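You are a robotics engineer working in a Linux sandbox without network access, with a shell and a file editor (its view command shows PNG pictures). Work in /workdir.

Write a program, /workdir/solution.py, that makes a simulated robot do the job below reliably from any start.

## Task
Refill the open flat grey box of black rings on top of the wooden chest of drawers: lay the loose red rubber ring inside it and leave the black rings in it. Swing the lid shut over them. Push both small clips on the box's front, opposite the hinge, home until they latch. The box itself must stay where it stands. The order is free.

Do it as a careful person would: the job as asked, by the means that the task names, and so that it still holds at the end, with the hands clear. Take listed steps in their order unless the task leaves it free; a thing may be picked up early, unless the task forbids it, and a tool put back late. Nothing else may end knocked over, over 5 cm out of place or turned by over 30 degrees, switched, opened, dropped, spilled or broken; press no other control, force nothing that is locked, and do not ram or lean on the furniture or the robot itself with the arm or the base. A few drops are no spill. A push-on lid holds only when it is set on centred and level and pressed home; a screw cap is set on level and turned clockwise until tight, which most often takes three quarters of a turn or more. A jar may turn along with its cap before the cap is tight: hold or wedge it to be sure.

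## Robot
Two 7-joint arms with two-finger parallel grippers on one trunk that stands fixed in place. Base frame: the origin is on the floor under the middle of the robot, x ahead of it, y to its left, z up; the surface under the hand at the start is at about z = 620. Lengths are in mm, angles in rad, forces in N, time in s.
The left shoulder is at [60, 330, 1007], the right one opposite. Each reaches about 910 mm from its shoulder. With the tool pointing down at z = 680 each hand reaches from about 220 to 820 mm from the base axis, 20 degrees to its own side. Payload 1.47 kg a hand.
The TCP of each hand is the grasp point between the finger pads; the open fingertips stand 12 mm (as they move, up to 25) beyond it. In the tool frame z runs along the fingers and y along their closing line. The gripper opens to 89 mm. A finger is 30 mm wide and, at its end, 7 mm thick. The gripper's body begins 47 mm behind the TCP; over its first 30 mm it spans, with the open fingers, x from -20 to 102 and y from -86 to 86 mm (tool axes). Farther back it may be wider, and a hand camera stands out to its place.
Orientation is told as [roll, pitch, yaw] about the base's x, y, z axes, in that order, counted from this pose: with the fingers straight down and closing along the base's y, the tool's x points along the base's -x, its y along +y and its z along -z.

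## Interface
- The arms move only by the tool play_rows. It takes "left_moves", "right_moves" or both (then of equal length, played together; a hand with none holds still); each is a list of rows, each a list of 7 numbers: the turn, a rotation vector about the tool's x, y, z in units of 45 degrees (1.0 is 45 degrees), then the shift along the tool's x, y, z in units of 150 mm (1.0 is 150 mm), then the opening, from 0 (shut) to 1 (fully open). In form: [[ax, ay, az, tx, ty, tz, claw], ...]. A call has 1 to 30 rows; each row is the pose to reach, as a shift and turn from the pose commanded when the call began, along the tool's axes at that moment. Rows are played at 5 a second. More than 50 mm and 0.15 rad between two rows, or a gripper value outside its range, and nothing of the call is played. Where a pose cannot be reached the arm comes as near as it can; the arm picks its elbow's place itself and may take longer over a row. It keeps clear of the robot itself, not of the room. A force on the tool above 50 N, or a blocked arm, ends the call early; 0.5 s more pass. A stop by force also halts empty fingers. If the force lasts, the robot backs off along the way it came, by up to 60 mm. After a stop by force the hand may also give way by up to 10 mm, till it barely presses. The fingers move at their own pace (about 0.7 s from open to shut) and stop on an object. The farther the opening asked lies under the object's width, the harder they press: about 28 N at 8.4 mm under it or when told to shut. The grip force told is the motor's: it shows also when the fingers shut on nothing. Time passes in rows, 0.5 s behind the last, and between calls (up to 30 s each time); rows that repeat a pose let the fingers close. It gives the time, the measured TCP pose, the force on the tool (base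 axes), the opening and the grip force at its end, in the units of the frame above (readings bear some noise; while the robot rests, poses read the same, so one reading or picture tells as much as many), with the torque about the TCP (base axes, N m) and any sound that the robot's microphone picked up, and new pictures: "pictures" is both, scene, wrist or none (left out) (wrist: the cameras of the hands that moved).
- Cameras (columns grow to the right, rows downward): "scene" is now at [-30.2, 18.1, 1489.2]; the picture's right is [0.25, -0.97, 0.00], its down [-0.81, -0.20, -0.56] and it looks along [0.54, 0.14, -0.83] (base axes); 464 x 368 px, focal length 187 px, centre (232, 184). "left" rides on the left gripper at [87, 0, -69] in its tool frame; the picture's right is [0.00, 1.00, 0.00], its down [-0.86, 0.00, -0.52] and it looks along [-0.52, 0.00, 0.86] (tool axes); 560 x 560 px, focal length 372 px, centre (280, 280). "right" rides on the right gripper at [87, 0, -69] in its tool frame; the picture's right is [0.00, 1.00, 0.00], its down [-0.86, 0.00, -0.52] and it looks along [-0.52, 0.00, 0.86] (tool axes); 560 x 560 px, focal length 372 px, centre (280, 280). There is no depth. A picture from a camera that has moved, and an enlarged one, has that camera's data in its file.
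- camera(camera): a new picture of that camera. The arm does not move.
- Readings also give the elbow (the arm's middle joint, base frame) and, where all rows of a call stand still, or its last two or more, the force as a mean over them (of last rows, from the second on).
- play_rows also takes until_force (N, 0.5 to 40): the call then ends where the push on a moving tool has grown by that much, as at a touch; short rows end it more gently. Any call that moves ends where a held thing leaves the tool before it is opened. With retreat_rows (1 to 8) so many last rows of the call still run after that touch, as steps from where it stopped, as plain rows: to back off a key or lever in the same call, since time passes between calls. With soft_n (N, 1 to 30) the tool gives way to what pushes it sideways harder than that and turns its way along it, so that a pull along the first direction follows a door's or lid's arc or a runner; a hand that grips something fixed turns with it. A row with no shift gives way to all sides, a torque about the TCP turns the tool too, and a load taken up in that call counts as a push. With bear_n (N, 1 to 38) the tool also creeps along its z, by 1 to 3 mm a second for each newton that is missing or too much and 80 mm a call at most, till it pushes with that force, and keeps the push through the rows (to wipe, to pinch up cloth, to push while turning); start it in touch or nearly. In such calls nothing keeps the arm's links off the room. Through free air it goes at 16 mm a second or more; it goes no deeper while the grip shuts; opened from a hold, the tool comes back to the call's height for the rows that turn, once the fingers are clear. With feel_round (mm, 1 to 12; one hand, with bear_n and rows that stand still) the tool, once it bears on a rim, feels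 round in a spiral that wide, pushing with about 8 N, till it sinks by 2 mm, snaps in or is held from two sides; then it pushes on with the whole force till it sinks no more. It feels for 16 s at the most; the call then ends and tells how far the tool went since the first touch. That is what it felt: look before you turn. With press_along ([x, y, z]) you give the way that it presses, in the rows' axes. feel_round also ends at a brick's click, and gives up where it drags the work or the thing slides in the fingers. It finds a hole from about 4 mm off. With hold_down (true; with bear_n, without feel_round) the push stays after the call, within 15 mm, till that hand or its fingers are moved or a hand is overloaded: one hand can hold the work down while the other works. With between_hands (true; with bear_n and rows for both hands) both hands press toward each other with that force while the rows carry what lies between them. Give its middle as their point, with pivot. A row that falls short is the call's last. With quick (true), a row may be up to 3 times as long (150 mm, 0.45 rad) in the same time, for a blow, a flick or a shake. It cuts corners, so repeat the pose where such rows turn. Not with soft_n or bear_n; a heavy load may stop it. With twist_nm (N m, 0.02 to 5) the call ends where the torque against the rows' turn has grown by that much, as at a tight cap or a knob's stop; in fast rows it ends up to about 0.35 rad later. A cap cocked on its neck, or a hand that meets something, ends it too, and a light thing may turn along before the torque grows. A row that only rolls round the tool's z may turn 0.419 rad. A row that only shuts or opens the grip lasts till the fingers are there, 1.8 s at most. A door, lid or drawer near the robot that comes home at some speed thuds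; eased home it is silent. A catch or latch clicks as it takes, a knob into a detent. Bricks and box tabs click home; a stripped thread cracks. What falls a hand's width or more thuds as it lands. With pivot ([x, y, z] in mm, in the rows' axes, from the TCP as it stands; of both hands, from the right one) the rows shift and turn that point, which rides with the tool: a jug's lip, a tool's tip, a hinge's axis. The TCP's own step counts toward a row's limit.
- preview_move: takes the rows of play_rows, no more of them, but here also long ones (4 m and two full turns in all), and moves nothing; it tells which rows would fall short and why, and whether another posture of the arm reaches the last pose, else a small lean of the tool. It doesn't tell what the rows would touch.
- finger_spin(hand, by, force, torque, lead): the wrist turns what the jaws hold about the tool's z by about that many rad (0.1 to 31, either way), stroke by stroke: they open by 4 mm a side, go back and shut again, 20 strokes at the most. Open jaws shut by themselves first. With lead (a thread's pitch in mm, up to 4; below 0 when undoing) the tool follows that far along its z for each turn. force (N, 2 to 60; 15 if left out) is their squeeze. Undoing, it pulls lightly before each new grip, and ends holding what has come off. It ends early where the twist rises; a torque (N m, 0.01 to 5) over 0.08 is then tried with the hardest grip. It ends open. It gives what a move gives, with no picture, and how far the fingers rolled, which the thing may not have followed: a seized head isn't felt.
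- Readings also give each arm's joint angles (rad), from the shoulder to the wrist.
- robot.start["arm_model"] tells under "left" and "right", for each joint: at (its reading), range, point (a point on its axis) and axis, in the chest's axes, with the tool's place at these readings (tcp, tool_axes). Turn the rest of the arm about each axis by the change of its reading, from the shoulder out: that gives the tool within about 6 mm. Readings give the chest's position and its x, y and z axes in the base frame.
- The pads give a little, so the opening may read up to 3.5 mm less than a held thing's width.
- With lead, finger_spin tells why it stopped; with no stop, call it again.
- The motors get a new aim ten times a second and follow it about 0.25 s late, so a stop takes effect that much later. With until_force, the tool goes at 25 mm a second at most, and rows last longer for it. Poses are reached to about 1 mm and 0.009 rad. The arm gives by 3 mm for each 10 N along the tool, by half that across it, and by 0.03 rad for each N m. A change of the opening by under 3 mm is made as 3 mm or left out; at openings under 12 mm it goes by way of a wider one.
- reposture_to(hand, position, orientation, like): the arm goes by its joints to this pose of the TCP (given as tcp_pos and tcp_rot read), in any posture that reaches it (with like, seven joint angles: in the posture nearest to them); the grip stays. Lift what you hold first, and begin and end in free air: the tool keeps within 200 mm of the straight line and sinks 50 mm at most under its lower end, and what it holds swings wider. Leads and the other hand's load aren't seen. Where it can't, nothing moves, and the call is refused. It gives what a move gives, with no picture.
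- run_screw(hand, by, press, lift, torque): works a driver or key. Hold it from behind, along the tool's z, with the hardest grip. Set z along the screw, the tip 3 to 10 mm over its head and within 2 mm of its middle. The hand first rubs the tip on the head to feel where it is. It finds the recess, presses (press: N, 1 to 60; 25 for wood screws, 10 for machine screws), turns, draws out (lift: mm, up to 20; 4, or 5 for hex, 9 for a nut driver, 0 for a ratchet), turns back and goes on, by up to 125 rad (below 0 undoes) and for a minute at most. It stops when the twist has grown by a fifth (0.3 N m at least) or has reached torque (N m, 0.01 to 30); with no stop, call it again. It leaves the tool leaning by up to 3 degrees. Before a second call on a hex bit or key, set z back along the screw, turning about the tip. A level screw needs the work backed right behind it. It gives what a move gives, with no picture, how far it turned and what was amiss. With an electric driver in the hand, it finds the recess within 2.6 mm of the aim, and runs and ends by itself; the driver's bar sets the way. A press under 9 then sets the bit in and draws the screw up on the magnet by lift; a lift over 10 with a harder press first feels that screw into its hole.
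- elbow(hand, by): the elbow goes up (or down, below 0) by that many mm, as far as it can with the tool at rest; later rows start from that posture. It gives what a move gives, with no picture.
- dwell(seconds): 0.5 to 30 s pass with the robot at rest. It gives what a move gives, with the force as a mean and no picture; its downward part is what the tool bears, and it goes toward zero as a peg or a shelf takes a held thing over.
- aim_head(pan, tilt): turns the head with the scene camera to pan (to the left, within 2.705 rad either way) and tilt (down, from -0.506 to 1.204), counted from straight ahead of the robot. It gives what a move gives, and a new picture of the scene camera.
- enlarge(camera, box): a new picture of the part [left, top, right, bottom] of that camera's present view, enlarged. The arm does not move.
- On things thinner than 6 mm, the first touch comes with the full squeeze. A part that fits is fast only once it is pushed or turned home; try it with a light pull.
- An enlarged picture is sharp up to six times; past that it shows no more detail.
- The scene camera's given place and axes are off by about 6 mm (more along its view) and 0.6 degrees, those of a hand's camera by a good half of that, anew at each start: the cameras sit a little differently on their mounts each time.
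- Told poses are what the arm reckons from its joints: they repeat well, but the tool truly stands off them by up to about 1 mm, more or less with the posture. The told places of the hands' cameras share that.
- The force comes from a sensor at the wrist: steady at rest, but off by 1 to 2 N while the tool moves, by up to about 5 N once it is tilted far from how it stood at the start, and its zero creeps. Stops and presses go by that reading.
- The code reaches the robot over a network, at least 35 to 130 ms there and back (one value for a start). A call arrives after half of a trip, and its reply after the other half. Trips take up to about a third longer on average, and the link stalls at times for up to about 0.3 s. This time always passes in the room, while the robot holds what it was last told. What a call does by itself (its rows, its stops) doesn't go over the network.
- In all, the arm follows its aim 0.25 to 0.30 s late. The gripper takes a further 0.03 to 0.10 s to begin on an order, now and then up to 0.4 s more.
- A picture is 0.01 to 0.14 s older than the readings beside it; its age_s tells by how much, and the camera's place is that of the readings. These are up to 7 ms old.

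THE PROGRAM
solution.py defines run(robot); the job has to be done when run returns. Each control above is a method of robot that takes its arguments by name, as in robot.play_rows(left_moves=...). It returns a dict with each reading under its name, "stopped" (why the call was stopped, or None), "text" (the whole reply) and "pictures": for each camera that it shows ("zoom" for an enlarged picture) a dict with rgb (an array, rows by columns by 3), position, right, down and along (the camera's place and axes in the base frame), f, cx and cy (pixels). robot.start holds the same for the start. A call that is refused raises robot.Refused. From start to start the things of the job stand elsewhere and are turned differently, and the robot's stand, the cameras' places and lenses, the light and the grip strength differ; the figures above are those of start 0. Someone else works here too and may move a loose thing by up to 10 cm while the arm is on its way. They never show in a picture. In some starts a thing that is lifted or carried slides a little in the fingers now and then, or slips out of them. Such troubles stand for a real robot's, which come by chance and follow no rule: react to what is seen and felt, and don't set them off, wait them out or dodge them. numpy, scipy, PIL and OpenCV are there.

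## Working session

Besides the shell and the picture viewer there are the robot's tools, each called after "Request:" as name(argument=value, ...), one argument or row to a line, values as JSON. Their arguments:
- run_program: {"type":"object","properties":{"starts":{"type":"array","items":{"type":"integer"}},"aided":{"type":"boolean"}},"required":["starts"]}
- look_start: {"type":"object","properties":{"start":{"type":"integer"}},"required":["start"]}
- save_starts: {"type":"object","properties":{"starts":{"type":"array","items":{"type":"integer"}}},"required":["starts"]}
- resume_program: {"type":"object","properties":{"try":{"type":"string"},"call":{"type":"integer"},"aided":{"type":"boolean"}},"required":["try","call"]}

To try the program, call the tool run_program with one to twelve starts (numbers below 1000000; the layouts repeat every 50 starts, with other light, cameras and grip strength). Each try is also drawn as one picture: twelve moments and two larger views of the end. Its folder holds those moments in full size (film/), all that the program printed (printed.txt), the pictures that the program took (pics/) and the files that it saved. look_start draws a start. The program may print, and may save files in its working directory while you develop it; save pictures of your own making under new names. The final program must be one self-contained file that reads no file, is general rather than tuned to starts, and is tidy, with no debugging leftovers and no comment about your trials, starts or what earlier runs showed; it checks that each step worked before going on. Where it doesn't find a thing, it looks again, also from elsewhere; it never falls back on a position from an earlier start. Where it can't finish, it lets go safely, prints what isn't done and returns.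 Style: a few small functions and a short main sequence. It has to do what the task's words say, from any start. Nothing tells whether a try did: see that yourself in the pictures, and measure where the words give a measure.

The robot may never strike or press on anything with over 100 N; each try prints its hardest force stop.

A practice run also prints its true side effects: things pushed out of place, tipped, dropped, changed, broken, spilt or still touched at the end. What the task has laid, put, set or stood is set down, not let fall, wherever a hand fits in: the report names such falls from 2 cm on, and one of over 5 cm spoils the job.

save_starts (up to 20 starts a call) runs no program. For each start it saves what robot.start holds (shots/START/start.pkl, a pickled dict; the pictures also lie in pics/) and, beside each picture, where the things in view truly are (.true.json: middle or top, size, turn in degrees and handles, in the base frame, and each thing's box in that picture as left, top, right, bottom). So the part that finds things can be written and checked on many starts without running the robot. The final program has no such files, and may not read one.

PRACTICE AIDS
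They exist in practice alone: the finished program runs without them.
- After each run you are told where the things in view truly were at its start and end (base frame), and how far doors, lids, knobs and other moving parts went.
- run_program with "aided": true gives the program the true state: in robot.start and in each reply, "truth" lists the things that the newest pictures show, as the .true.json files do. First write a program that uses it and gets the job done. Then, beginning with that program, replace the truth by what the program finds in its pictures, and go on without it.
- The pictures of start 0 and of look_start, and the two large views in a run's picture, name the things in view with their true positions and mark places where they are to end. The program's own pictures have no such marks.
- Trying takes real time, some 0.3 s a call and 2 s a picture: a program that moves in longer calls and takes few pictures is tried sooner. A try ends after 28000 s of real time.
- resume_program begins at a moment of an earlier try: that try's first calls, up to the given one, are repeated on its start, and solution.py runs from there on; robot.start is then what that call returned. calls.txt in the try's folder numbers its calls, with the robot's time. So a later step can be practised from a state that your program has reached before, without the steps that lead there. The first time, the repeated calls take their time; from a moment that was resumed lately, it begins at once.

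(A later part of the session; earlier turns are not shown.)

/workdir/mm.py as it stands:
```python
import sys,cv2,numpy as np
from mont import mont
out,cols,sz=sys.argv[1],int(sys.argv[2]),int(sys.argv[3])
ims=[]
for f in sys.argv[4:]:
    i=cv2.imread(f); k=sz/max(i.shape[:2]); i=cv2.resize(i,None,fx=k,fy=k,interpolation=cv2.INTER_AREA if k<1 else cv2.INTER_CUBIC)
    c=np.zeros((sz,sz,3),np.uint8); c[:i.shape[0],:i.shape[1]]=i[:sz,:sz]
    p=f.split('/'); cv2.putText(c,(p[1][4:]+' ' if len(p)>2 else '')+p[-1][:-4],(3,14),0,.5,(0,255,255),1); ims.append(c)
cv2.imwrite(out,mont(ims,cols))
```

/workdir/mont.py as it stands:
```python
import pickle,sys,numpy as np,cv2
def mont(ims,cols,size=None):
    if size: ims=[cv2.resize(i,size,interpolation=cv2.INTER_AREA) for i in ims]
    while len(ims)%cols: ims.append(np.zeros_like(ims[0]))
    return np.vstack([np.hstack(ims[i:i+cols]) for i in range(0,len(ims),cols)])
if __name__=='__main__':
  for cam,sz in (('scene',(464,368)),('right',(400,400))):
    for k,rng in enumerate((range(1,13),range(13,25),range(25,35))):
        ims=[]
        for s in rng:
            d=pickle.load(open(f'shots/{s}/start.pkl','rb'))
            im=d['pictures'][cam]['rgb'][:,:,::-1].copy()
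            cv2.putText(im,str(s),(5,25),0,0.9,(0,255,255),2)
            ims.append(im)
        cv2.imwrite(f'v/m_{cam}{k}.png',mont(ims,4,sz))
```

View /workdir/runs/043_start250/film.png

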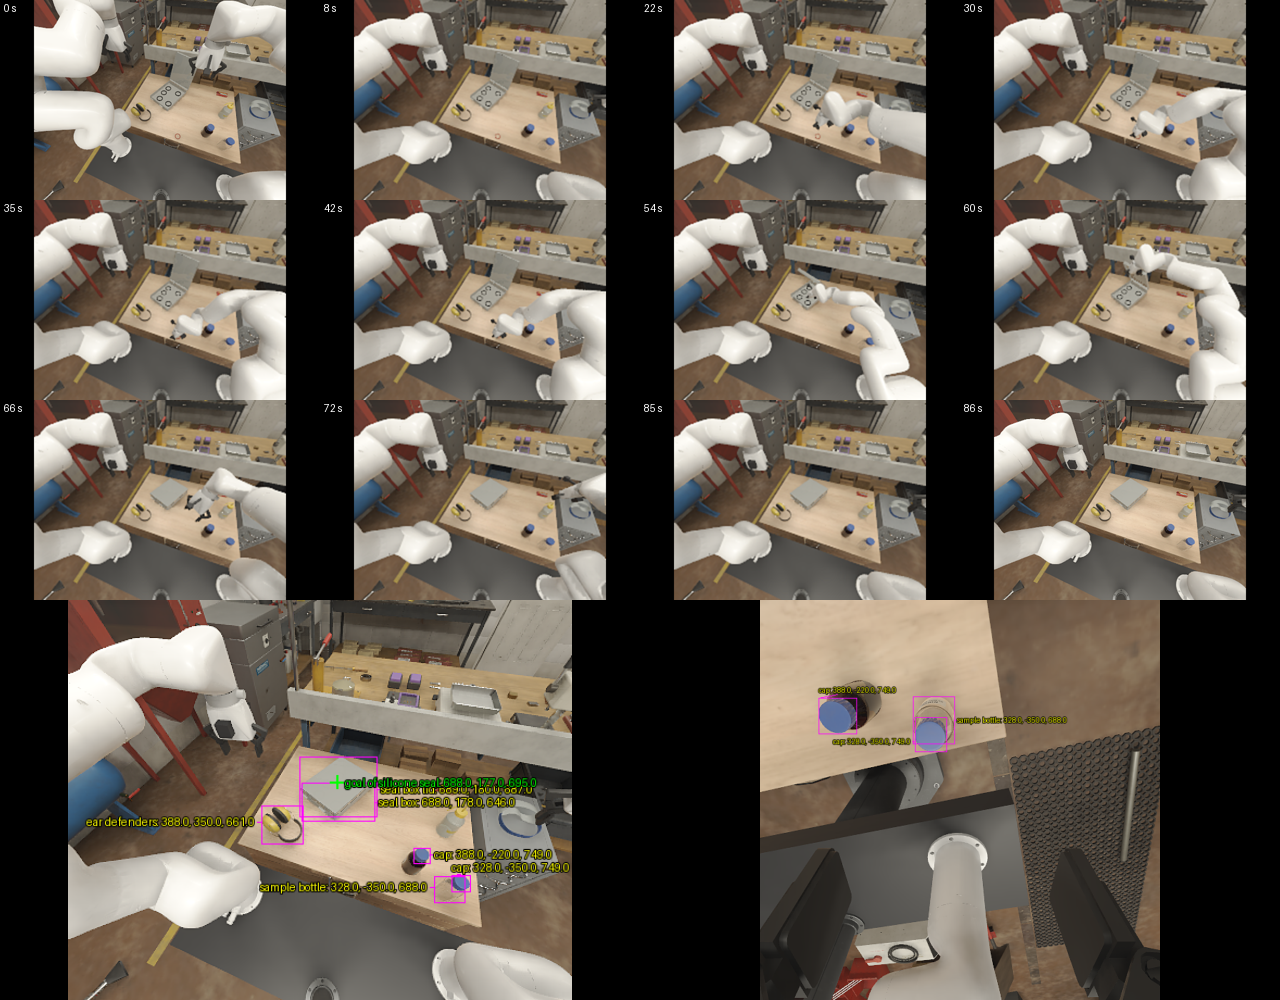

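```bash
cd /workdir && wc -l dev.py && cat dev.py
```

```text
709 dev.py
"""Lay the red ring in the grey box, swing its lid shut and latch both clips.

Lengths are in mm and angles in rad. The box's own axes are u (from the clips
to the hinge), v (to the left) and the height above the table.
"""
import cv2
import numpy as np
from scipy import ndimage, optimize, spatial
from scipy.spatial.transform import Rotation

UP = np.array([0.0, 0.0, 1.0])
TOOL_DOWN = np.diag([-1.0, 1.0, -1.0])
CAMERA_ON_TOOL = np.array([87.0, 0.0, -69.0])
FINGERTIPS = 24.0               # how far shut fingers stand beyond the TCP
HAND_OUTLINE = [((3, 0), 48), ((0, 64), 20), ((0, -64), 20), ((92, 0), 24)]   # discs: body, links, camera
FINGER_CORNERS = np.array([(15, 52), (15, -52), (-15, 52), (-15, -52)])
TRUNK_FRONT = 155.0
WRIST_DOWN = [0.7, 0, -0.4, 2, 0, 1.2, 0]               # postures, as joint angles
WRIST_SIDEWAYS = [0.1, 0.4, 0, 1.9, 2.2, 0.5, 0.9]

TABLE = 620.0
TABLE_MIDDLE = np.array([600.0, 0.0, TABLE])
TRAY = (155.0, 120.0, 40.0)     # half length, half width and height of the open box
LID = (158.0, 123.0, 66.0)      # the same with the lid shut
HINGE = 159.0                   # u of the hinge, which is level with the tray's rim
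LID_LENGTH = 317.0
CLIPS = {"right": -60.0, "left": 60.0}
RING_RADIUS = 19.5              # to the middle of its wall

VIEW_HEIGHT = 430.0             # of the camera, over the table
SAFE_HEIGHT = 310.0             # of the fingertips, to travel and to turn
LOOKOUTS = [(400, -300), (600, -300), (400, 0), (450, 250), (650, 0)]


class Failed(Exception):
    """A step did not work and trying again did not help."""


# ---------------------------------------------------------------- geometry

def unit(vector):
    return vector / np.linalg.norm(vector)


def level(heading):
    return np.array([np.cos(heading), np.sin(heading), 0.0])


def bearing(vector):
    return np.arctan2(vector[1], vector[0])


def apart(one, other):
    return np.hypot(one[0] - other[0], one[1] - other[1])


def above(point, height):
    return np.array([point[0], point[1], TABLE + height])


def fingertips(opening):
    """How far the fingertips stand beyond the TCP; the fingers swing on 55 mm links."""
    return np.sqrt(55.0 ** 2 - (opening / 2 - 9.0) ** 2) - 30.0


def tool_axes(z, x):
    """Tool axes with the fingers along z and the camera as near to x as can be."""
    z = unit(z)
    x = unit(x - z * (x @ z))
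    return np.column_stack([x, np.cross(z, x), z])


class Box:
    """Where the box stands, and whether its lid is down."""

    def __init__(self, x, y, yaw, shut=False):
        self.centre, self.yaw, self.shut = np.array([x, y, TABLE]), yaw, shut
        self.u, self.v = level(yaw), level(yaw + np.pi / 2)
        self.axes = np.array([self.u, self.v, UP])

    def at(self, u, v, height):
        return self.centre + np.stack(np.broadcast_arrays(u, v, height), -1) @ self.axes

    def on_lid(self, angle, radius, v, outward=0.0):
        """A point of the raised lid, by its distance from the hinge and from the lid's rim."""
        return self.at(HINGE - radius * np.cos(angle) + outward * np.sin(angle), v,
                       TRAY[2] + radius * np.sin(angle) + outward * np.cos(angle))

    def beyond(self, points):
        """How far points lie outside the tray's walls; below 0 they are inside."""
        return np.max(np.abs((points - self.centre) @ self.axes[:2].T) - TRAY[:2], axis=-1)

    def off_wall(self, point):
        """The nearest place to a point outside the tray at which the fingers fit beside its wall."""
        u_v = self.axes[:2] @ (point - self.centre)
        wall = np.argmax(abs(u_v) - TRAY[:2])
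        return point + np.sign(u_v[wall]) * self.axes[wall] * max(0, 21 - self.beyond(point))


# ------------------------------------------------------------------ seeing

def sample(picture, image, points, outside=0.0):
    """The values of an image, pixel for pixel like the picture, at base-frame points."""
    offset = points - picture["position"]
    scale = picture["f"] / np.maximum(offset @ picture["along"], 1e-3)
    column = picture["cx"] - 0.5 + scale * (offset @ picture["right"])
    row = picture["cy"] - 0.5 + scale * (offset @ picture["down"])
    return ndimage.map_coordinates(image, [row, column], order=1, cval=outside)


def grid(centre, half, step, height):
    """Points on a level square, indexed by their steps in x and in y."""
    steps = np.arange(-half, half + step / 2, step)
    x, y = np.meshgrid(centre[0] + steps, centre[1] + steps, indexing="ij")
    return np.dstack([x, y, np.full_like(x, TABLE + height)])


def peak(scores):
    return np.unravel_index(np.argmax(scores), scores.shape)


def tones(picture):
    """Lightness, warmth and redness of each pixel, as log ratios against the wood's."""
    smooth = cv2.GaussianBlur(picture["rgb"].astype(np.float32), (0, 0), 0.7)
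    red, green, blue = np.log(smooth + 8).transpose(2, 0, 1)
    images = [red, red - blue, red - green]
    table = grid(TABLE_MIDDLE, 400, 8, 0)
    seen = np.array([sample(picture, image, table, -9.0).ravel() for image in images])
    seen = seen[:, seen[0] > 0]
    wood = np.median(seen[:, seen[0] >= np.percentile(seen[0], 80)], axis=1)
    return [image - value for image, value in zip(images, wood)]


def greyness(picture):
    """1 on the box's grey, -1 on wood, 0 where it is too dark to tell."""
    lightness, warmth, _ = tones(picture)
    return np.clip(-1 - warmth / 0.08, -1, 1) * (lightness > -0.8)


def contrast(picture, image, edges, band):
    """By how much an image rises across some edges; edges(out) gives their points that far outside."""
    out = np.linspace(-band, band, 10)[:, None]
    return np.mean(np.sign(out) * sample(picture, image, edges(out)))


def align(picture, image, edges, guess, scale, bands):
    """The pose near guess that lays edges(pose, out) on the image's, and the contrast there."""
    for band in bands:
        fit = optimize.minimize(lambda pose: -contrast(picture, image, lambda out: edges(pose, out), band),
                                guess, method="Nelder-Mead",
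                                options={"initial_simplex": [guess, *(guess + np.diag(scale) * band / 2)]})
        guess = fit.x
    return guess, -fit.fun


def camera_offset(picture, position, axes):
    """How far the camera sits off its told place, in tool axes, from where the open fingers show."""
    finger = np.array([(x, 44.5, 10.3, 0, -1, 0) for x in range(-9, 10, 2)]
                      + [(-15, 44.6, z, 0, -1, 0) for z in range(-14, 5, 2)]
                      + [(15, 51.8, z, 0, 1, 0) for z in range(-1, 8)]
                      + [(14.8, y, 10.3, 1, 0, 0) for y in np.linspace(48, 51, 8)])
    outline = np.vstack([finger, finger * [1, -1, 1, 1, -1, 1]])

    def edges(offset, out):
        return position + (outline[:, :3] + out[..., None] * outline[:, 3:] - offset) @ axes.T

    lightness = np.clip(tones(picture)[0], -1.2, -0.6) / 0.3
    return align(picture, lightness, edges, np.zeros(3), [1, 1, 1], (8, 3, 1))


def box_template(yaw, step):
    """Weights for a top view: grey inside the box, wood before it and beside it."""
    u, v, _ = np.moveaxis(grid((0, 0), 240, step, 0) @ Box(0, 0, yaw).axes.T, 2, 0)
    inside = (abs(u) < TRAY[0]) & (abs(v) < TRAY[1])
    around = (-TRAY[0] - 40 < u) & (u < TRAY[0]) & (abs(v) < TRAY[1] + 40) & ~inside
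    return (inside / inside.sum() - around / around.sum()).astype(np.float32) / 2


def spot_box(pictures, known=None):
    """The rough place of the box, turned about as it was when last seen; None if not in view."""
    step = 5
    yaws = known.yaw + np.linspace(-0.6, 0.6, 19) if known else np.linspace(-np.pi, np.pi, 90)
    points = grid(TABLE_MIDDLE, 700, step, TRAY[2])
    view = np.mean([sample(p, greyness(p), points) for p in pictures], 0).astype(np.float32)
    scores = np.array([cv2.filter2D(view, -1, box_template(yaw, step), borderType=cv2.BORDER_CONSTANT)
                       for yaw in yaws])
    turn, i, j = peak(scores)
    log("  spot", points[i, j, :2], round(np.degrees(yaws[turn])), round(float(scores.max()), 2))  # DBG
    return Box(*points[i, j, :2], yaws[turn]) if scores.max() > 0.4 else None


def tray_floor(picture, box):
    """Points on the tray's floor, and which of them look black."""
    points = box.at(*np.mgrid[-140:141:2, -106:107:2], 6)
    return points, sample(picture, tones(picture)[0], points) < -0.8


def see_box(picture, known):
    """The box, fitted to its front and side edges in a view from above; None if they don't show."""
    rough = spot_box([picture], known)
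    if rough is None:
        return None
    shut = tray_floor(picture, rough)[1].mean() < 0.02
    length, width, height = LID if shut else TRAY
    u, v, out_u, out_v = np.transpose(
        [(u, side * width, 0, side) for u in range(-140, 130, 5) for side in (-1, 1)]
        + [(-length, v, -1, 0) for v in np.r_[-105:-85:2, -34:35:2, 86:106:2]])

    def edges(pose, out):
        return Box(*pose).at(u + out * out_u, v + out * out_v, height)

    lightness, warmth, _ = tones(picture)
    wood = np.clip(lightness + warmth, -0.5, 0.1)
    pose, step = align(picture, wood, edges, [*rough.centre[:2], rough.yaw], [1, 1, 0.01], (32, 12, 4))
    log("  fit", np.round(pose[:2], 1), round(np.degrees(pose[2]), 2), round(step, 3), "dark", round(tray_floor(picture, rough)[1].mean(), 3))  # DBG
    return Box(*pose, shut) if step > 0.06 else None


def free_spot(picture, box):
    """The point of the tray's floor farthest from the black rings and the walls."""
    points, black = tray_floor(picture, box)
    return points[peak(ndimage.distance_transform_edt(np.pad(~black, 1))[1:-1, 1:-1])]


def lid_angle(picture, box):
    """How far the lid stands open, from its outline in a view from the right."""
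    radius = np.arange(40, LID_LENGTH - 10, 4)
    wood = -greyness(picture)

    def outline(angle):
        return lambda out: np.hstack([box.on_lid(angle, radius, -LID[1], LID[2] - TRAY[2] + out),
                                      box.on_lid(angle, radius, LID[1], -out)])

    angles = np.radians(np.arange(80, 130, 0.5))
    scores = [contrast(picture, wood, outline(angle), 10) for angle in angles]
    log("  lid", np.degrees(angles[np.argmax(scores)]).round(1), round(max(scores), 2))  # DBG
    return angles[np.argmax(scores)]


def clip_sticks_out(picture, box, v):
    """Whether a clip stands off the box's front, in a view from above."""
    points = box.at(*np.meshgrid(np.linspace(-180, -172, 5), np.linspace(v - 12, v + 12, 9)), 60)
    log("  clip", v, round(float(sample(picture, greyness(picture), points).mean()), 2))  # DBG
    return sample(picture, greyness(picture), points).mean() > -0.2


def spot_ring(picture, least):
    """The middle of the red ring lying flat, if that share of its wall shows at least; else None."""
    step = 1.5
    points = grid(TABLE_MIDDLE, 560, step, 4)
    lightness, _, redness = tones(picture)
    red = sample(picture, np.clip(redness, -0.1, 0.5) * (lightness > -1), points)
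    share = 0
    for way in map(level, np.linspace(0, 2 * np.pi, 24, endpoint=False)):
        hole, wall, beside = (np.roll(red, np.rint(-way[:2] * radius / step).astype(int), (0, 1))
                              for radius in (RING_RADIUS - 10, RING_RADIUS, RING_RADIUS + 10))
        share = share + np.clip((wall - np.maximum(hole, beside)) / 0.2, -0.5, 1) / 24
    log("  ring", points[peak(ndimage.gaussian_filter(share, 1.2))][:2], round(float(share.max()), 2))  # DBG
    return points[peak(ndimage.gaussian_filter(share, 1.2))] if share.max() > least else None


def see_ring(picture, box):
    """The middle of the red ring, also where it stands on its edge in or by the tray; else None."""
    ring = spot_ring(picture, 0.6)
    lightness, _, redness = tones(picture)
    points = box.at(*np.mgrid[-240:241:2, -204:205:2], RING_RADIUS + 3)
    red = points[sample(picture, redness * (lightness > -0.6), points) > 0.25]
    log("  red", len(red))  # DBG
    return red.mean(axis=0) if ring is None and len(red) > 30 else ring


def table_seen(picture, margin):
    """The pixels that lie that far within the outline of the table's top."""
    lightness, warmth, _ = tones(picture)
    wood = ndimage.binary_opening((lightness > -0.5) & (abs(warmth) < 0.09), iterations=5)
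    parts, _ = ndimage.label(wood)
    top = (parts == np.argmax(np.bincount(parts[wood]))).astype(np.uint8)
    top = cv2.fillConvexPoly(top, cv2.convexHull(cv2.findNonZero(top)), 1)
    return ndimage.binary_erosion(top, iterations=margin)


def things_seen(picture):
    """The places of the table on which something stands, in a view from above."""
    lightness, warmth, redness = tones(picture)
    down, right = (np.indices(lightness.shape).T - [picture["cy"], picture["cx"]]).T / picture["f"]
    own_fingers = (down > 0.12) & (abs(right) > 0.3) | (down > 0.66)
    in_view = table_seen(picture, 8) & ~own_fingers
    blue_caps, yellow_caps = warmth < -0.43, (warmth > 0.3) & (redness < 0.1)
    bodies = in_view & ~blue_caps & ((lightness < -0.6) | (warmth < -0.1) | (warmth > 0.3))
    places = []
    # A clear bottle shows by its cap alone, which is high up and narrower than the bottle.
    for mask, height, wider in ((bodies, 0, 0), (blue_caps, 135, 7), (yellow_caps, 160, 12)):
        points = grid(picture["position"], 330, 4, height)
        found = sample(picture, ndimage.binary_opening(mask, iterations=3).astype(float), points) > 0.5
        if found.any():
            places.extend(points[4 * ndimage.distance_transform_edt(~found) <= wider] * [1, 1, 0])
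    return np.reshape(places, (-1, 3))


# ---------------------------------------------------------------- planning

def room(things, places, heading):
    """The gap between the hand, hanging over each place, and the things; a soft minimum, 35 at most."""
    axes = np.array([level(heading), level(heading + np.pi / 2)])[:, :2]
    gaps = [things.query(places[..., :2] + centre @ axes, distance_upper_bound=100)[0] - radius
            for centre, radius in HAND_OUTLINE]
    return 35 - np.linalg.norm(np.maximum(35 - np.array(gaps), 0), axis=0)


def obstacles(ring, ring_view, box, box_view):
    """What a low hand must keep off: the things on the table, the clips, the lid and the robot's trunk."""
    by_box = things_seen(box_view)
    things = np.vstack([things_seen(ring_view), by_box[(by_box - box.centre) @ box.u < TRAY[0]]])
    things = things[(box.beyond(things) > 25) & (apart(things.T, ring) > 32)]
    clips_and_lid = [box.at(u, np.arange(-v, v + 1, 10), 0) for u, v in ((-185, 80), (170, 120), (210, 120))]
    trunk = [(TRUNK_FRONT, y, 0) for y in range(-500, 501, 10)]
    return spatial.KDTree(np.vstack([things, *clips_and_lid, trunk])[:, :2])


def plan_carry(arm, ring, ring_view, box, box_view, spot):
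    """The heading in which to take the ring, and a low way to the spot; None if there is no room for one.

    On a low way, a ring that slips out neither falls nor rolls far.
< truncated lines 326-390 >
...g("SHORT", [l for l in self.reply["text"].split("\n") if "out of reach" in l])  # DBG
            if self.reply["stopped"] or np.linalg.norm(self.position - part[-1][0]) > 15:
                return False
        return True

    def shift(self, by, **options):
        return self.play([(self.position + by, self.axes)], **options)

    def grip(self, opening):
        self.opening = opening
        self.shift(0, rest=3)

    def rise(self, height=SAFE_HEIGHT):
        if self.tip[2] < TABLE + height - 20:
            self.shift(UP * (TABLE + height - self.tip[2]))

    def outward(self, point):
        return bearing(point - self.shoulder)

    def hanging(self, tip, heading, lean=None):
        """The pose with the fingers down at tip, leant outwards as far as the reach needs."""
        if lean is None:
            lean = np.interp(apart(tip, self.shoulder), [690, 790], [0, 0.55])
        axes = tool_axes(level(self.outward(tip)) * np.sin(lean) - UP * np.cos(lean), level(heading))
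        return tip - FINGERTIPS * axes[:, 2], axes

    def travel(self, position, axes):
        """Go to a pose with the fingers down, turning so that the camera never passes the shoulder."""
        first, last = ((bearing(a[:, 0]) - self.outward(p) + np.pi) % (2 * np.pi) - np.pi
                       for p, a in ((self.position, self.axes), (position, axes)))
        way = []
        for share in (0.25, 0.5, 0.75):
            point = self.position + share * (position - self.position)
            fingers = self.axes[:, 2] + share * (axes[:, 2] - self.axes[:, 2])
            way.append((point, tool_axes(fingers, level(self.outward(point) + first + share * (last - first)))))
        return self.play(way + [(position, axes)])

    def reposture(self, position, axes, like):
        """Go to a pose by way of the joints, into the posture nearest to like."""
        orientation = Rotation.from_matrix(axes @ TOOL_DOWN).as_euler("xyz")
        self.read(self.robot.reposture_to(hand=self.hand, position=position.tolist(),
                                          orientation=orientation.tolist(), like=like))

    def look(self):
        """A picture of the hand's camera, with the camera's place corrected."""
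        picture = self.robot.camera(camera=self.hand)["pictures"][self.hand]
        if self.width > 88:
            offset, clear = camera_offset(picture, self.position, self.axes)
            log("  cam", offset.round(1), round(clear, 2))  # DBG
            if clear > self.offset_contrast:
                self.camera_offset, self.offset_contrast = offset, clear
        return {**picture, "position": picture["position"] + self.axes @ self.camera_offset}

    def look_down(self, place):
        """A picture from right above a place; close to the shoulder the camera turns aside."""
        camera = above(place, VIEW_HEIGHT)
        heading = self.outward(camera) + np.interp(apart(camera, self.shoulder), [350, 600], [1.8, 0])
        axes = tool_axes(0.45 * level(heading) - UP, level(heading))
        self.rise()
        self.opening = 89.0
        self.travel(camera - axes @ CAMERA_ON_TOOL, axes)
        return self.look()

    def heard(self, sound):
        return sound in self.reply["text"]


# --------------------------------------------------------------- the steps

def search(arm, hints, see, middle, name):
    """Look down at the hinted places, then all over the table, until a thing is under the camera."""
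    for place in [*hints, *LOOKOUTS]:
        for _ in range(3):
            picture = arm.look_down(place)
            thing = see(picture)
            if thing is None or apart(middle(thing), arm.shoulder) > 850:
                break
            if apart(middle(thing), place) < 45:
                return thing, picture
            place = middle(thing)
    raise Failed(f"{name} is not to be seen within reach")


def find_box(arm, known):
    hints = [known.centre] if known else []
    return search(arm, hints, lambda picture: see_box(picture, known), lambda box: box.centre, "the box")


def find_ring(arm, box, hints):
    return search(arm, hints, lambda picture: see_ring(picture, box), lambda ring: ring, "the red ring")


def holding(arm):
    return arm.opening < 30 and arm.width > arm.opening + 1.2


def pick_up(arm, box, ring, heading):
    """Take the ring across its middle; False if it has gone or doesn't come along."""
    lies_flat = ring[2] < TABLE + 10
    arm.opening = 70.0
    arm.travel(*arm.hanging(above(ring, SAFE_HEIGHT), heading))
    for height, options in ((220, {}), (50, {"until_force": 8})):
        if not arm.play([arm.hanging(above(ring, height), heading)], **options):
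            return False
        seen = spot_ring(arm.look(), 0.3) if lies_flat else ring
        if seen is None or apart(seen, ring) > 18:
            return False
        ring = box.off_wall(seen)
    way = [arm.hanging(above(ring, height), heading) for height in (44, -12)]
    arm.play(way, step=4, until_force=3)
    if arm.tip[2] > TABLE + 5:
        return False
    floor = arm.position - (fingertips(70) - 0.3) * UP
    for opening in (42.0, 22.0):    # the fingertips reach farther as they shut, so the hand makes way first
        arm.play([(floor + fingertips(opening) * UP, arm.axes)], rest=2)
        arm.grip(opening)
    if not lies_flat and not holding(arm):      # it stands edgewise between the jaws: tip it over
        arm.shift(28 * UP)
        arm.shift(40 * arm.axes[:, 1], step=5, until_force=4)
    arm.shift(12 * UP, step=6)
    return holding(arm)


def set_down(arm):
    """Lower the ring until it touches, and let go."""
    arm.shift(UP * (TABLE - 12 - arm.tip[2]), step=5, until_force=3)
    arm.grip(58.0)
    arm.shift(40 * UP, step=10)


def carry(arm, heading, low_way, spot):
    """Take the ring along the low way, or over the bottles where there is none or it is barred; lay it down."""
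    arrived = low_way and arm.play([arm.hanging(place, heading) for place in low_way], step=25)
    if holding(arm) and not arrived:
        high_way = [above(arm.tip, 165), above(spot, 165), above(spot, 50)]
        arm.play([arm.hanging(place, heading) for place in high_way], step=25)
    if holding(arm):
        set_down(arm)


def refill(arm, box, hints):
    """Bring the red ring into the box, taking it up anew whenever it is moved or slips out."""
    for _ in range(12):
        box, box_view = find_box(arm, box)
        ring = see_ring(box_view, box)
        if ring is not None and box.beyond(ring) < 0:
            return box
        if box.shut:
            raise Failed("the lid is down")
        ring, ring_view = find_ring(arm, box, hints if ring is None else [ring])
        if box.beyond(ring) > 0:
            spot = free_spot(box_view, box)
            heading, low_way = plan_carry(arm, ring, ring_view, box, box_view, spot)
            if pick_up(arm, box, ring, heading):
                carry(arm, heading, low_way, spot)
        hints = [arm.tip, ring]
    raise Failed("the ring can't be taken or doesn't stay in the fingers")


def fork(box, angle, opening):
    """The pose in which the jaws straddle the lid's right edge, with that edge on the lower pad."""
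    dip = np.interp(angle, [0.1, 1.1], [0, 0.35])                           # within the lid's plane
    slant = np.interp(angle, [0.3, 1.1, 1.5, 1.7], [0.6, 0, 0, -0.17])      # out of it
    overlap = np.interp(angle, [1.5, 1.7], [26, 36])
    edge = box.on_lid(angle, 270, -LID[1])
    to_hinge = unit(box.on_lid(angle, 0, -LID[1]) - edge)
    inwards = edge - box.on_lid(angle, 270, -LID[1], 1)
    fingers = (np.cos(dip) * box.v + np.sin(dip) * to_hinge) * np.cos(slant) + np.sin(slant) * inwards
    axes = tool_axes(fingers, to_hinge)
    return edge - axes @ [0, opening / 2, fingertips(opening) - overlap], axes, opening


def lead_lid(arm, box, first):
    """Lead the lid from that angle down, closely held where it tips over, and slip out from under it."""
    angles = np.r_[np.linspace(first, 1.45, 8), np.arange(1.435, 1.25, -0.015), np.linspace(1.22, 0.12, 24)]
    openings = np.interp(angles, [0.6, 1.1, 1.45, max(first, 1.46)], [89, 40, 40, 89])
    way = [fork(box, *pair) for pair in zip(angles, openings)]
    position, axes, _ = way[-1]
    slip_out = (-14, -6), (-24, -13), (-45, -13)
    if arm.play(way, step=15):
        arm.play([(position + out * box.v + down * UP, axes) for out, down in slip_out], step=12)


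def swing_lid(arm, box):
    """Turn the hand on its side, take the lid's right edge between the jaws and bring it down."""
    beside = box.at(80, -320, VIEW_HEIGHT - FINGERTIPS)
    arm.travel(*arm.hanging(beside, bearing(beside - box.at(200, -60, 0))))
    first = lid_angle(arm.look(), box) - 0.115
    position, axes, _ = fork(box, first, 89.0)
    arm.reposture(arm.position, axes, WRIST_SIDEWAYS)
    arm.play([(position - 80 * axes[:, 2], axes)])
    if arm.play([(position, axes)], step=10, until_force=10):
        lead_lid(arm, box, first)
    arm.shift(-80 * arm.axes[:, 2])
    arm.rise(VIEW_HEIGHT - FINGERTIPS)
    arm.reposture(arm.position, tool_axes(-UP, level(arm.outward(arm.position))), WRIST_DOWN)


def shut_lid(arm, box):
    for _ in range(3):
        swing_lid(arm, box)
        box, _ = find_box(arm, box)
        if box.shut:
            return box
    raise Failed("the lid stays open")


def hold_box(arm, box, v):
    """Press on the lid in line with a clip; returns the shift that takes the push off again."""
    spot = box.at(-20, v, LID[2])
    outward = level(arm.outward(spot))
    spot -= outward * max(0, apart(spot, arm.shoulder) - 780)
    position, axes = arm.hanging(spot, bearing(outward), lean=0.5)
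    arm.opening = 0.0
    arm.travel(position + 100 * UP, axes)
    arm.play([(position + 25 * UP, axes)])
    arm.shift(-35 * UP, step=5, until_force=3)
    log("  lid top", round(arm.tip[2] - TABLE, 1))  # DBG
    if abs(arm.tip[2] - spot[2] - 7) > 7:       # the leant fingers touch with a corner
        raise Failed("the lid doesn't lie flat on the box")
    gives = [-8 * outward - 4 * box.u, -5 * box.u]     # against the arm's bending, then the clip's push
    for give in gives:
        arm.shift(give, step=2, rest=6, bear_n=30, hold_down=True, press_along=(-UP @ axes).tolist())
    return 33 * UP - sum(gives)


def push_clip(arm, box, v):
    """Push a clip with the shut fingers until it clicks; False if it doesn't."""
    heading = bearing(box.v)
    arm.travel(*arm.hanging(box.at(-225, v, 220), heading))
    arm.play([arm.hanging(box.at(-215, v, 120), heading)])
    clicked = False
    if arm.play([arm.hanging(box.at(-212, v, 51), heading)], until_force=6):
        arm.play([arm.hanging(box.at(-175, v, 51), heading)], step=4, until_force=4)
        for _ in range(30):
            let_go = arm.reply["right_contact_force"][2] < 15
            if arm.heard("click") or let_go or arm.force @ box.u < -38 or (arm.tip - box.centre) @ box.u > -160:
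                break
            arm.shift(2 * box.u)
        log("  push", arm.heard("click"), round(arm.force @ box.u, 1), round((arm.tip - box.centre) @ box.u, 1), "holder", (box.axes @ arm.reply["right_contact_force"]).round(1))  # DBG
        clicked = arm.heard("click")
        arm.shift(-35 * box.u, step=12)
        clicked |= arm.heard("click")
    arm.rise(220)
    return clicked


def latch(left, right, box, v):
    """Latch one clip with the left hand while the right hand keeps the box from sliding."""
    for _ in range(3):
        release = hold_box(right, box, v)
        clicked = push_clip(left, box, v)
        right.shift(release, step=8, rest=0)
        right.rise()
        left.travel(*left.hanging(box.at(-280, 150, SAFE_HEIGHT), bearing(box.v)))
        box, picture = find_box(right, box)
        if not clip_sticks_out(picture, box, v) and clicked:
            return box
    raise Failed("the clip doesn't latch")


def park(arm):
    """Let go of the ring if it is still held, and take the hand up and aside with the wrist unwound."""
    if holding(arm):
        set_down(arm)
    arm.rise(450)
    tip = above(arm.shoulder + [300, 70 * arm.side, 0], 450)
    pose = arm.hanging(tip, arm.outward(tip))
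    try:
        arm.reposture(*pose, WRIST_DOWN)
    except arm.robot.Refused:
        log("SHORT reposture refused")  # DBG
        arm.travel(*pose)


def run(robot):
    left, right = Arm(robot, "left"), Arm(robot, "right")
    pictures = [robot.start["pictures"][name] for name in ("right", "left", "scene")]
    glimpses = [spot_ring(picture, least) for least in (0.6, 0.3) for picture in pictures]
    hints = [ring for ring in glimpses if ring is not None and apart(ring, right.shoulder) < 780]
    to_do = ["lay the ring in the box", "shut the lid", *(f"latch the {name} clip" for name in CLIPS)]
    try:
        park(left)
        park(right)
        box = refill(right, spot_box(pictures), hints)
        to_do.pop(0)
        box = shut_lid(right, box)
        to_do.pop(0)
        left.grip(0.0)
        for v in CLIPS.values():
            box = latch(left, right, box, v)
            to_do.pop(0)
    except (Failed, robot.Refused) as trouble:
        print(f"Stopped: {trouble}. Not done: {', '.join(to_do)}.")
    park(right)
    park(left)


def log(*a):  # DBG
    with open("dbg.txt", "a") as f:  # DBG
        print(*a, file=f)  # DBG


def dbg(arm, reply):  # DBG
    import inspect  # DBG
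    names = [f.function for f in inspect.stack()[2:6]]  # DBG
    extra = [l for l in reply["text"].split("\n") if not l.startswith(("stopped", "left", "right", "chest", "head", "time_s"))]  # DBG
    T = {t["name"][5:]: t.get("now", t["centre"][:3] + [t.get("yaw")]) for t in reply.get("truth", []) if t["name"].startswith(("seal", "sili"))}  # DBG
    log(f"{reply['time_s']:6.1f} {arm.hand[0]} {'<'.join(names):40s} tip {(arm.tip - TABLE * UP).round(1)} F {arm.force} w {arm.width}/{reply[arm.hand + '_grasp_force']} q {np.round(reply[arm.hand + '_joint angles'], 1)}", (reply["stopped"] or "")[:110], *extra)  # DBG


def plan_dbg(ring, box, tall, way, heading, low, take, carry):  # DBG
    im = np.zeros((500, 500, 3), np.uint8)  # DBG
    px = lambda p: tuple(int(v) for v in (250 - (box.v[:2] @ (p[:2] - box.centre[:2]) + 150) / 2, 250 - box.u[:2] @ (p[:2] - box.centre[:2]) / 2))  # DBG
    for p in tall: cv2.circle(im, px(p), 1, (200, 200, 200))  # DBG
    cv2.rectangle(im, px(box.at(-155, -120, 0)), px(box.at(155, 120, 0)), (255, 100, 0))  # DBG
    for k, p in enumerate(way):  # DBG
        cv2.circle(im, px(p), 2, (0, 255, 0))  # DBG
        for (a, b), r in HAND_OUTLINE * (k % 4 == 0): cv2.circle(im, px(p + a * level(heading) + b * level(heading + np.pi / 2)), r // 2, (0, 120, 120) if k else (0, 255, 255))  # DBG
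    cv2.circle(im, px(ring), 11, (0, 0, 255))  # DBG
    cv2.imwrite("plan%02d.png" % len(__import__("glob").glob("plan*.png")), im)  # DBG
    log("  heading", round(np.degrees(heading)), "low", low, round(float(take), 1), round(float(carry), 1))  # DBG
```

```bash
cd /workdir && sed -n 322,392p dev.py
```

```text
    On a low way, a ring that slips out neither falls nor rolls far.
    """
    things = obstacles(ring, ring_view, box, box_view)
    gate = spot - box.v * (box.v @ (spot - box.centre) + TRAY[1] + 50)
    corners = grid((ring + gate) / 2, 210, 30, 0).reshape(-1, 3)
    on_table = sum(sample(view, table_seen(view, 40).astype(float), corners) for view in (ring_view, box_view))
    corners = np.vstack([gate, corners[on_table > 0.5]])
    legs = [np.linspace(a, b, 9, axis=1) for a, b in ((ring, corners), (corners, gate), (gate + 0 * corners, spot))]
    ways = np.hstack(legs)
    lengths = apart(corners.T, ring) + apart(corners.T, gate)
    outwards = sorted([arm.outward(ring), arm.outward(spot)])
    choices = []
    for heading in np.arange(outwards[1] - 2.7, outwards[0] + 2.7, 0.1):
        fingers = box.off_wall(ring) + FINGER_CORNERS @ [level(heading), level(heading + np.pi / 2)]
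        to_take = min(room(things, ring, heading), 2 * box.beyond(fingers).min())
        to_carry = room(things, ways, heading).min(axis=1)
        best = np.argmax(to_carry - lengths / 15)
        merit = 2 * to_take + to_carry[best] - lengths[best] / 15 - 2 * abs(heading - np.mean(outwards))
        choices.append((merit, heading, best, to_carry[best] > min(to_take - 3, 0)))
    _, heading, best, free = max(choices)
    plan_dbg(ring, box, np.vstack([things.data, corners[:, :2]]), ways[best], heading, free, room(things, ring, heading), room(things, ways[best], heading).min())  # DBG
    return heading, [above(p, np.interp(box.beyond(p), [70, 130], [50, 14])) for p in ways[best]] if free else None


# ------------------------------------------------------------------ moving

class Arm:
    """One arm, moved through poses (TCP position, tool axes) given in the base frame."""

    def __init__(self, robot, hand):
        self.robot, self.hand = robot, hand
        self.side = 1 if hand == "left" else -1
        self.shoulder = np.add(robot.start["chest position"], [60, 330 * self.side, 0])
        self.opening = 89.0
        self.camera_offset, self.offset_contrast = np.zeros(3), 0.5
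        self.read(robot.start)

    def read(self, reply):
        self.reply = reply
        self.position = np.array(reply[self.hand + "_tcp_pos"])
        self.axes = Rotation.from_euler("xyz", reply[self.hand + "_tcp_rot"]).as_matrix() @ TOOL_DOWN
        self.force = np.array(reply[self.hand + "_contact_force"])
        self.width = reply[self.hand + "_gripper_width"]
        self.tip = self.position + FINGERTIPS * self.axes[:, 2]
        dbg(self, reply)  # DBG

    def row(self, position, axes, opening):
        turn = Rotation.from_matrix(self.axes.T @ axes).as_rotvec() / (np.pi / 4)
        shift = self.axes.T @ (position - self.position) / 150
        return np.r_[turn, shift, opening / 89].tolist()

    def play(self, way, step=40.0, rest=1, **options):
        """Go through the poses in straight lines; False if a touch, a slip or its reach stopped the arm."""
        poses, start, start_axes = [], self.position, self.axes
        for goal, axes, self.opening in ((*pose, self.opening)[:3] for pose in way):
            turn = Rotation.from_matrix(start_axes.T @ axes).as_rotvec()
            count = 1 + int(max(np.linalg.norm(goal - start) / step, np.linalg.norm(turn) / 0.12))
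            for share in np.arange(1, count + 1) / count:
                turned = start_axes @ Rotation.from_rotvec(turn * share).as_matrix()
                poses.append((start + (goal - start) * share, turned, self.opening))
            start, start_axes = goal, axes
        poses += poses[-1:] * rest
        for part in (poses[first:first + 30] for first in range(0, len(poses), 30)):
            rows = [self.row(*pose) for pose in part]
            self.read(self.robot.play_rows(**{self.hand + "_moves": rows}, **options))
            if "out of reach" in self.reply["text"]: log("SHORT", [l for l in self.reply["text"].split("\n") if "out of reach" in l])  # DBG
            if self.reply["stopped"] or np.linalg.norm(self.position - part[-1][0]) > 15:
                return False
        return True
```

```bash
cd /workdir && cut -c1-260 runs/043_start250/dbg.txt | sed -n 1,70p; cat runs/043_start250/calls.txt | cut -c1-200 | sed -n 1,28p
```

```text
   0.0 l __init__<run<<module><_run_code          tip [401.2 402.  536. ] F [0. 0. 0.] w 88.8/0.0 q [-1.  -0.5  0.6  1.8  0.2  1.8  2.7] 
   0.0 r __init__<run<<module><_run_code          tip [461.5 -36.7 490.1] F [0. 0. 0.] w 88.8/0.1 q [ 0.4  0.1  0.3  1.4 -0.   1.6 -2.5] 
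  ring [ 883. -332.] 0.33
  ring [295. -11.] 0.25
  ring [293.5 -18.5] 0.42
  ring [ 883. -332.] 0.33
  ring [295. -11.] 0.25
  ring [293.5 -18.5] 0.42
   3.9 l reposture<park<run<<module>              tip [359.8 400.2 449.8] F [-0.2 -0.2  0.3] w 88.8/0.1 q [ 0.1 -0.6 -0.3  2.2 -0.1  1.5  0.2] 
   7.7 r reposture<park<run<<module>              tip [ 359.8 -400.3  449.9] F [0.2 0.1 0.1] w 88.8/0.0 q [ 0.2 -0.6 -0.3  2.2 -0.2  1.5  0.2] 
  spot [665. 180.] -22 0.81
  12.1 r play<travel<look_down<search             tip [634.6 153.4 310.8] F [-0.1  0.   0.3] w 88.8/0.1 q [ 0.7  0.7  0.   1.3 -0.   0.8  0. ] 
  cam [-1.9  5.1  1.2] 0.7
  spot [660. 195.] -22 0.79
  fit [682.5 182.6] -24.3 0.14 dark 0.074
  ring [293.5  -8. ] 0.58
  red 0
  16.4 r play<travel<look_down<search             tip [325.9 -45.8 309.4] F [-0.1  0.   0. ] w 88.8/0.2 q [ 0.3 -0.2  0.3  2.3  0.5  1.2 -2.1] 
  cam [-2.3  3.7  0.7] 0.74
  ring [290.5 -12.5] 1.0
  red 0
  heading 48 low True 35.0 35.0
  20.9 r play<travel<pick_up<refill               tip [291.  -12.5 310. ] F [0.1 0.  0. ] w 70.0/0.1 q [ 0.2 -0.3  0.7  2.3  0.2  1.1 -0.1] 
  22.3 r play<pick_up<refill<run                  tip [289.4 -12.2 219.6] F [0.1 0.2 0. ] w 70.0/0.1 q [ 0.2 -0.1  0.8  2.5  0.2  0.8 -0. ] 
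  ring [290.5  -9.5] 1.0
  30.0 r play<pick_up<refill<run                  tip [290.4  -9.3  50. ] F [-0.1  0.1  0.1] w 70.0/0.1 q [ 0.4  0.5  0.5  2.5 -0.7  0.3  0.6] 
  ring [290.5 -11. ] 1.0
  34.2 r play<pick_up<refill<run                  tip [290.9 -11.5  -5. ] F [-0.3 -0.6  0.9] w 70.0/0.5 q [ 0.6  0.6  0.3  2.4 -0.8  0.2  0.7] stopped in row 17 (right hand): the force on the tool changed by as much as was asked; the commanded pose now 
  35.4 r play<pick_up<refill<run                  tip [290.3 -10.9   0.5] F [ 0.1 -0.1  0.2] w 70.0/0.1 q [ 0.5  0.6  0.3  2.4 -0.8  0.2  0.7] 
  37.1 r play<shift<grip<pick_up                  tip [290.3 -10.9   0.5] F [0.1 0.1 0. ] w 42.9/1.9 q [ 0.5  0.6  0.3  2.4 -0.8  0.2  0.7] 
  38.3 r play<pick_up<refill<run                  tip [290.7 -12.    1.5] F [ 0.   0.  -0.1] w 42.2/1.3 q [ 0.5  0.6  0.3  2.4 -0.8  0.2  0.7] 
  40.1 r play<shift<grip<pick_up                  tip [290.6 -11.9   2. ] F [ 0.1  0.1 -0.1] w 24.4/8.7 q [ 0.5  0.6  0.3  2.4 -0.8  0.2  0.7] 
  41.5 r play<shift<pick_up<refill                tip [290.9 -11.8  13.6] F [ 0.1  0.1 -0.2] w 24.4/8.9 q [ 0.5  0.6  0.3  2.4 -0.8  0.2  0.7] 
  48.1 r play<carry<refill<run                    tip [634.3  76.6  50.2] F [ 0.3 -0.2 -0.1] w 24.4/9.1 q [ 0.4  1.2  0.4  1.1 -0.5  0.9 -0. ] 
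  50.0 r play<carry<refill<run                    tip [669.9 155.3  49.7] F [ 0.1 -0.1 -0.1] w 24.4/9.1 q [ 0.4  1.2  0.3  1.1 -0.7  0.4  0.2] 
  52.4 r play<shift<set_down<carry                tip [669.9 155.1  14.9] F [ 0.2 -0.1 -0.1] w 24.4/8.6 q [ 0.5  1.3  0.3  1.1 -0.7  0.3  0.2] stopped in row 9 (right hand): the force on the tool changed by as much as was asked; the commanded pose now l
  54.2 r play<shift<grip<set_down                 tip [671.  155.9  17.6] F [-1.1 -3.1  7.4] w 58.4/0.7 q [ 0.5  1.3  0.3  1.1 -0.7  0.3  0.2] 
  56.0 r play<shift<set_down<carry                tip [669.8 155.5  54.9] F [ 0.4  0.  -0.2] w 58.1/0.1 q [ 0.4  1.2  0.3  1.2 -0.7  0.4  0.2] 
  58.2 r play<shift<rise<look_down                tip [668.7 154.7 309.9] F [-0.4 -0.2 -0.4] w 58.1/0.1 q [ 0.4  0.8  0.5  1.2 -0.5  0.8  0. ] 
  59.8 r play<travel<look_down<search             tip [650.7 156.2 310.4] F [0.  0.1 0.2] w 88.8/0.0 q [ 0.4  0.8  0.5  1.2 -0.4  0.8  0.2] 
  cam [-1.8  5.3  0.9] 0.71
  spot [650. 200.] -24 0.75
  fit [684.3 179.5] -25.56 0.115 dark 0.067
  ring [734.5  77.5] 0.15
  red 0
  61.7 r play<travel<look_down<search             tip [637.6 130.1 309.4] F [-0.7  0.6  1.2] w 89.1/0.1 q [ 0.3  0.7  0.5  1.3 -0.4  0.8  0.2] 
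  cam [ 0.6  6.3 -1.4] 0.68
  ring [190.  128.5] 0.18
  red 0
  65.8 r play<travel<look_down<search             tip [322.2 -39.4 309. ] F [ 0.  -0.1  0. ] w 88.8/0.0 q [-0.6 -0.3  1.   2.3  0.7  1.3 -2.3]  heard: thud
  cam [-2.7  3.7  0.7] 0.73
  ring [ 427.  -261.5] 0.13
  red 0
  68.5 r play<travel<look_down<search             tip [ 412.8 -339.6  309.2] F [ 0.2 -0.1  0. ] w 88.8/0.1 q [-0.9 -0.2  0.6  2.3  0.5  1.3 -2.4] 
  cam [-2.4  4.4  0.5] 0.73
  ring [ 436.  -198.5] 0.15
  red 0
  72.1 r play<travel<look_down<search             tip [ 563.8 -320.   309.5] F [0.2 0.2 0.2] w 88.8/0.0 q [-1.  -0.2  0.9  2.3  0.6  0.6 -1. ] 
  cam [-1.2  4.9  1.1] 0.64
  ring [ 880.  -387.5] 0.42
  red 0
  75.4 r play<travel<look_down<search             tip [404.3 -40.8 309.5] F [ 0.1 -0.2  0. ] w 88.8/0.1 q [-0.5 -0.3  1.   2.3  0.8  1.  -1.7] 
  cam [-2.5  4.6  0.8] 0.73
  ring [ 386.5 -207.5] 0.18
  red 0
  78.0 r play<travel<look_down<search             tip [427.2 216.8 310.6] F [-0.1  0.   0. ] w 88.8/0.0 q [-1.2 -0.7  2.   1.7  0.9  0.8 -0.5] 
  cam [-1.9  4.9  0.7] 0.64
  ring [226. -86.] 0.11
  red 0
  80.7 r play<travel<look_down<search             tip [614.4 -20.9 309.1] F [-0.2  0.1  0. ] w 88.8/0.0 q [-1.6 -0.7  1.9  1.8  0.9  0.8 -0.6] 
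1 3.9 s reposture_to
2 7.7 s reposture_to
3 12.1 s play_rows
4 12.2 s camera
5 16.4 s play_rows
6 16.4 s camera
7 20.9 s play_rows
8 22.3 s play_rows
9 22.4 s camera
10 30.0 s play_rows
11 30.1 s camera
12 34.2 s play_rows
13 35.4 s play_rows
14 37.1 s play_rows
15 38.3 s play_rows
16 40.1 s play_rows
17 41.5 s play_rows
18 48.1 s play_rows
19 50.0 s play_rows
20 52.4 s play_rows
21 54.2 s play_rows
22 56.0 s play_rows
23 58.2 s play_rows
24 59.8 s play_rows
25 59.9 s camera
26 61.7 s play_rows
27 61.7 s camera
28 65.8 s play_rows
```

```bash
cd /workdir && ls runs/043_start250/pics | head -30; ls runs/043_start250/film; cat runs/043_start250/printed.txt | cut -c1-400 | head -30
```

```text
000_left.json
000_left.png
000_right.json
000_right.png
000_scene.json
000_scene.png
005_right.json
005_right.png
008_right.json
008_right.png
012_right.json
012_right.png
015_right.json
015_right.png
034_right.json
034_right.png
036_right.json
036_right.png
039_right.json
039_right.png
041_right.json
041_right.png
044_right.json
044_right.png
046_right.json
046_right.png
049_right.json
049_right.png
051_right.json
051_right.png
00_0s.png
01_8s.png
02_22s.png
03_30s.png
04_35s.png
05_42s.png
06_54s.png
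07_60s.png
08_66s.png
09_72s.png
10_85s.png
11_86s.png
Stopped: the red ring is not to be seen within reach. Not done: lay the ring in the box, shut the lid, latch the right clip, latch the left clip.
```

```bash
cd /workdir && python3 mm.py /tmp/a.png 2 560 runs/043_start250/pics/005_right.png runs/043_start250/pics/034_right.png runs/043_start250/pics/036_right.png runs/043_start250/film/06_54s.png
```

```text
(no output)
```

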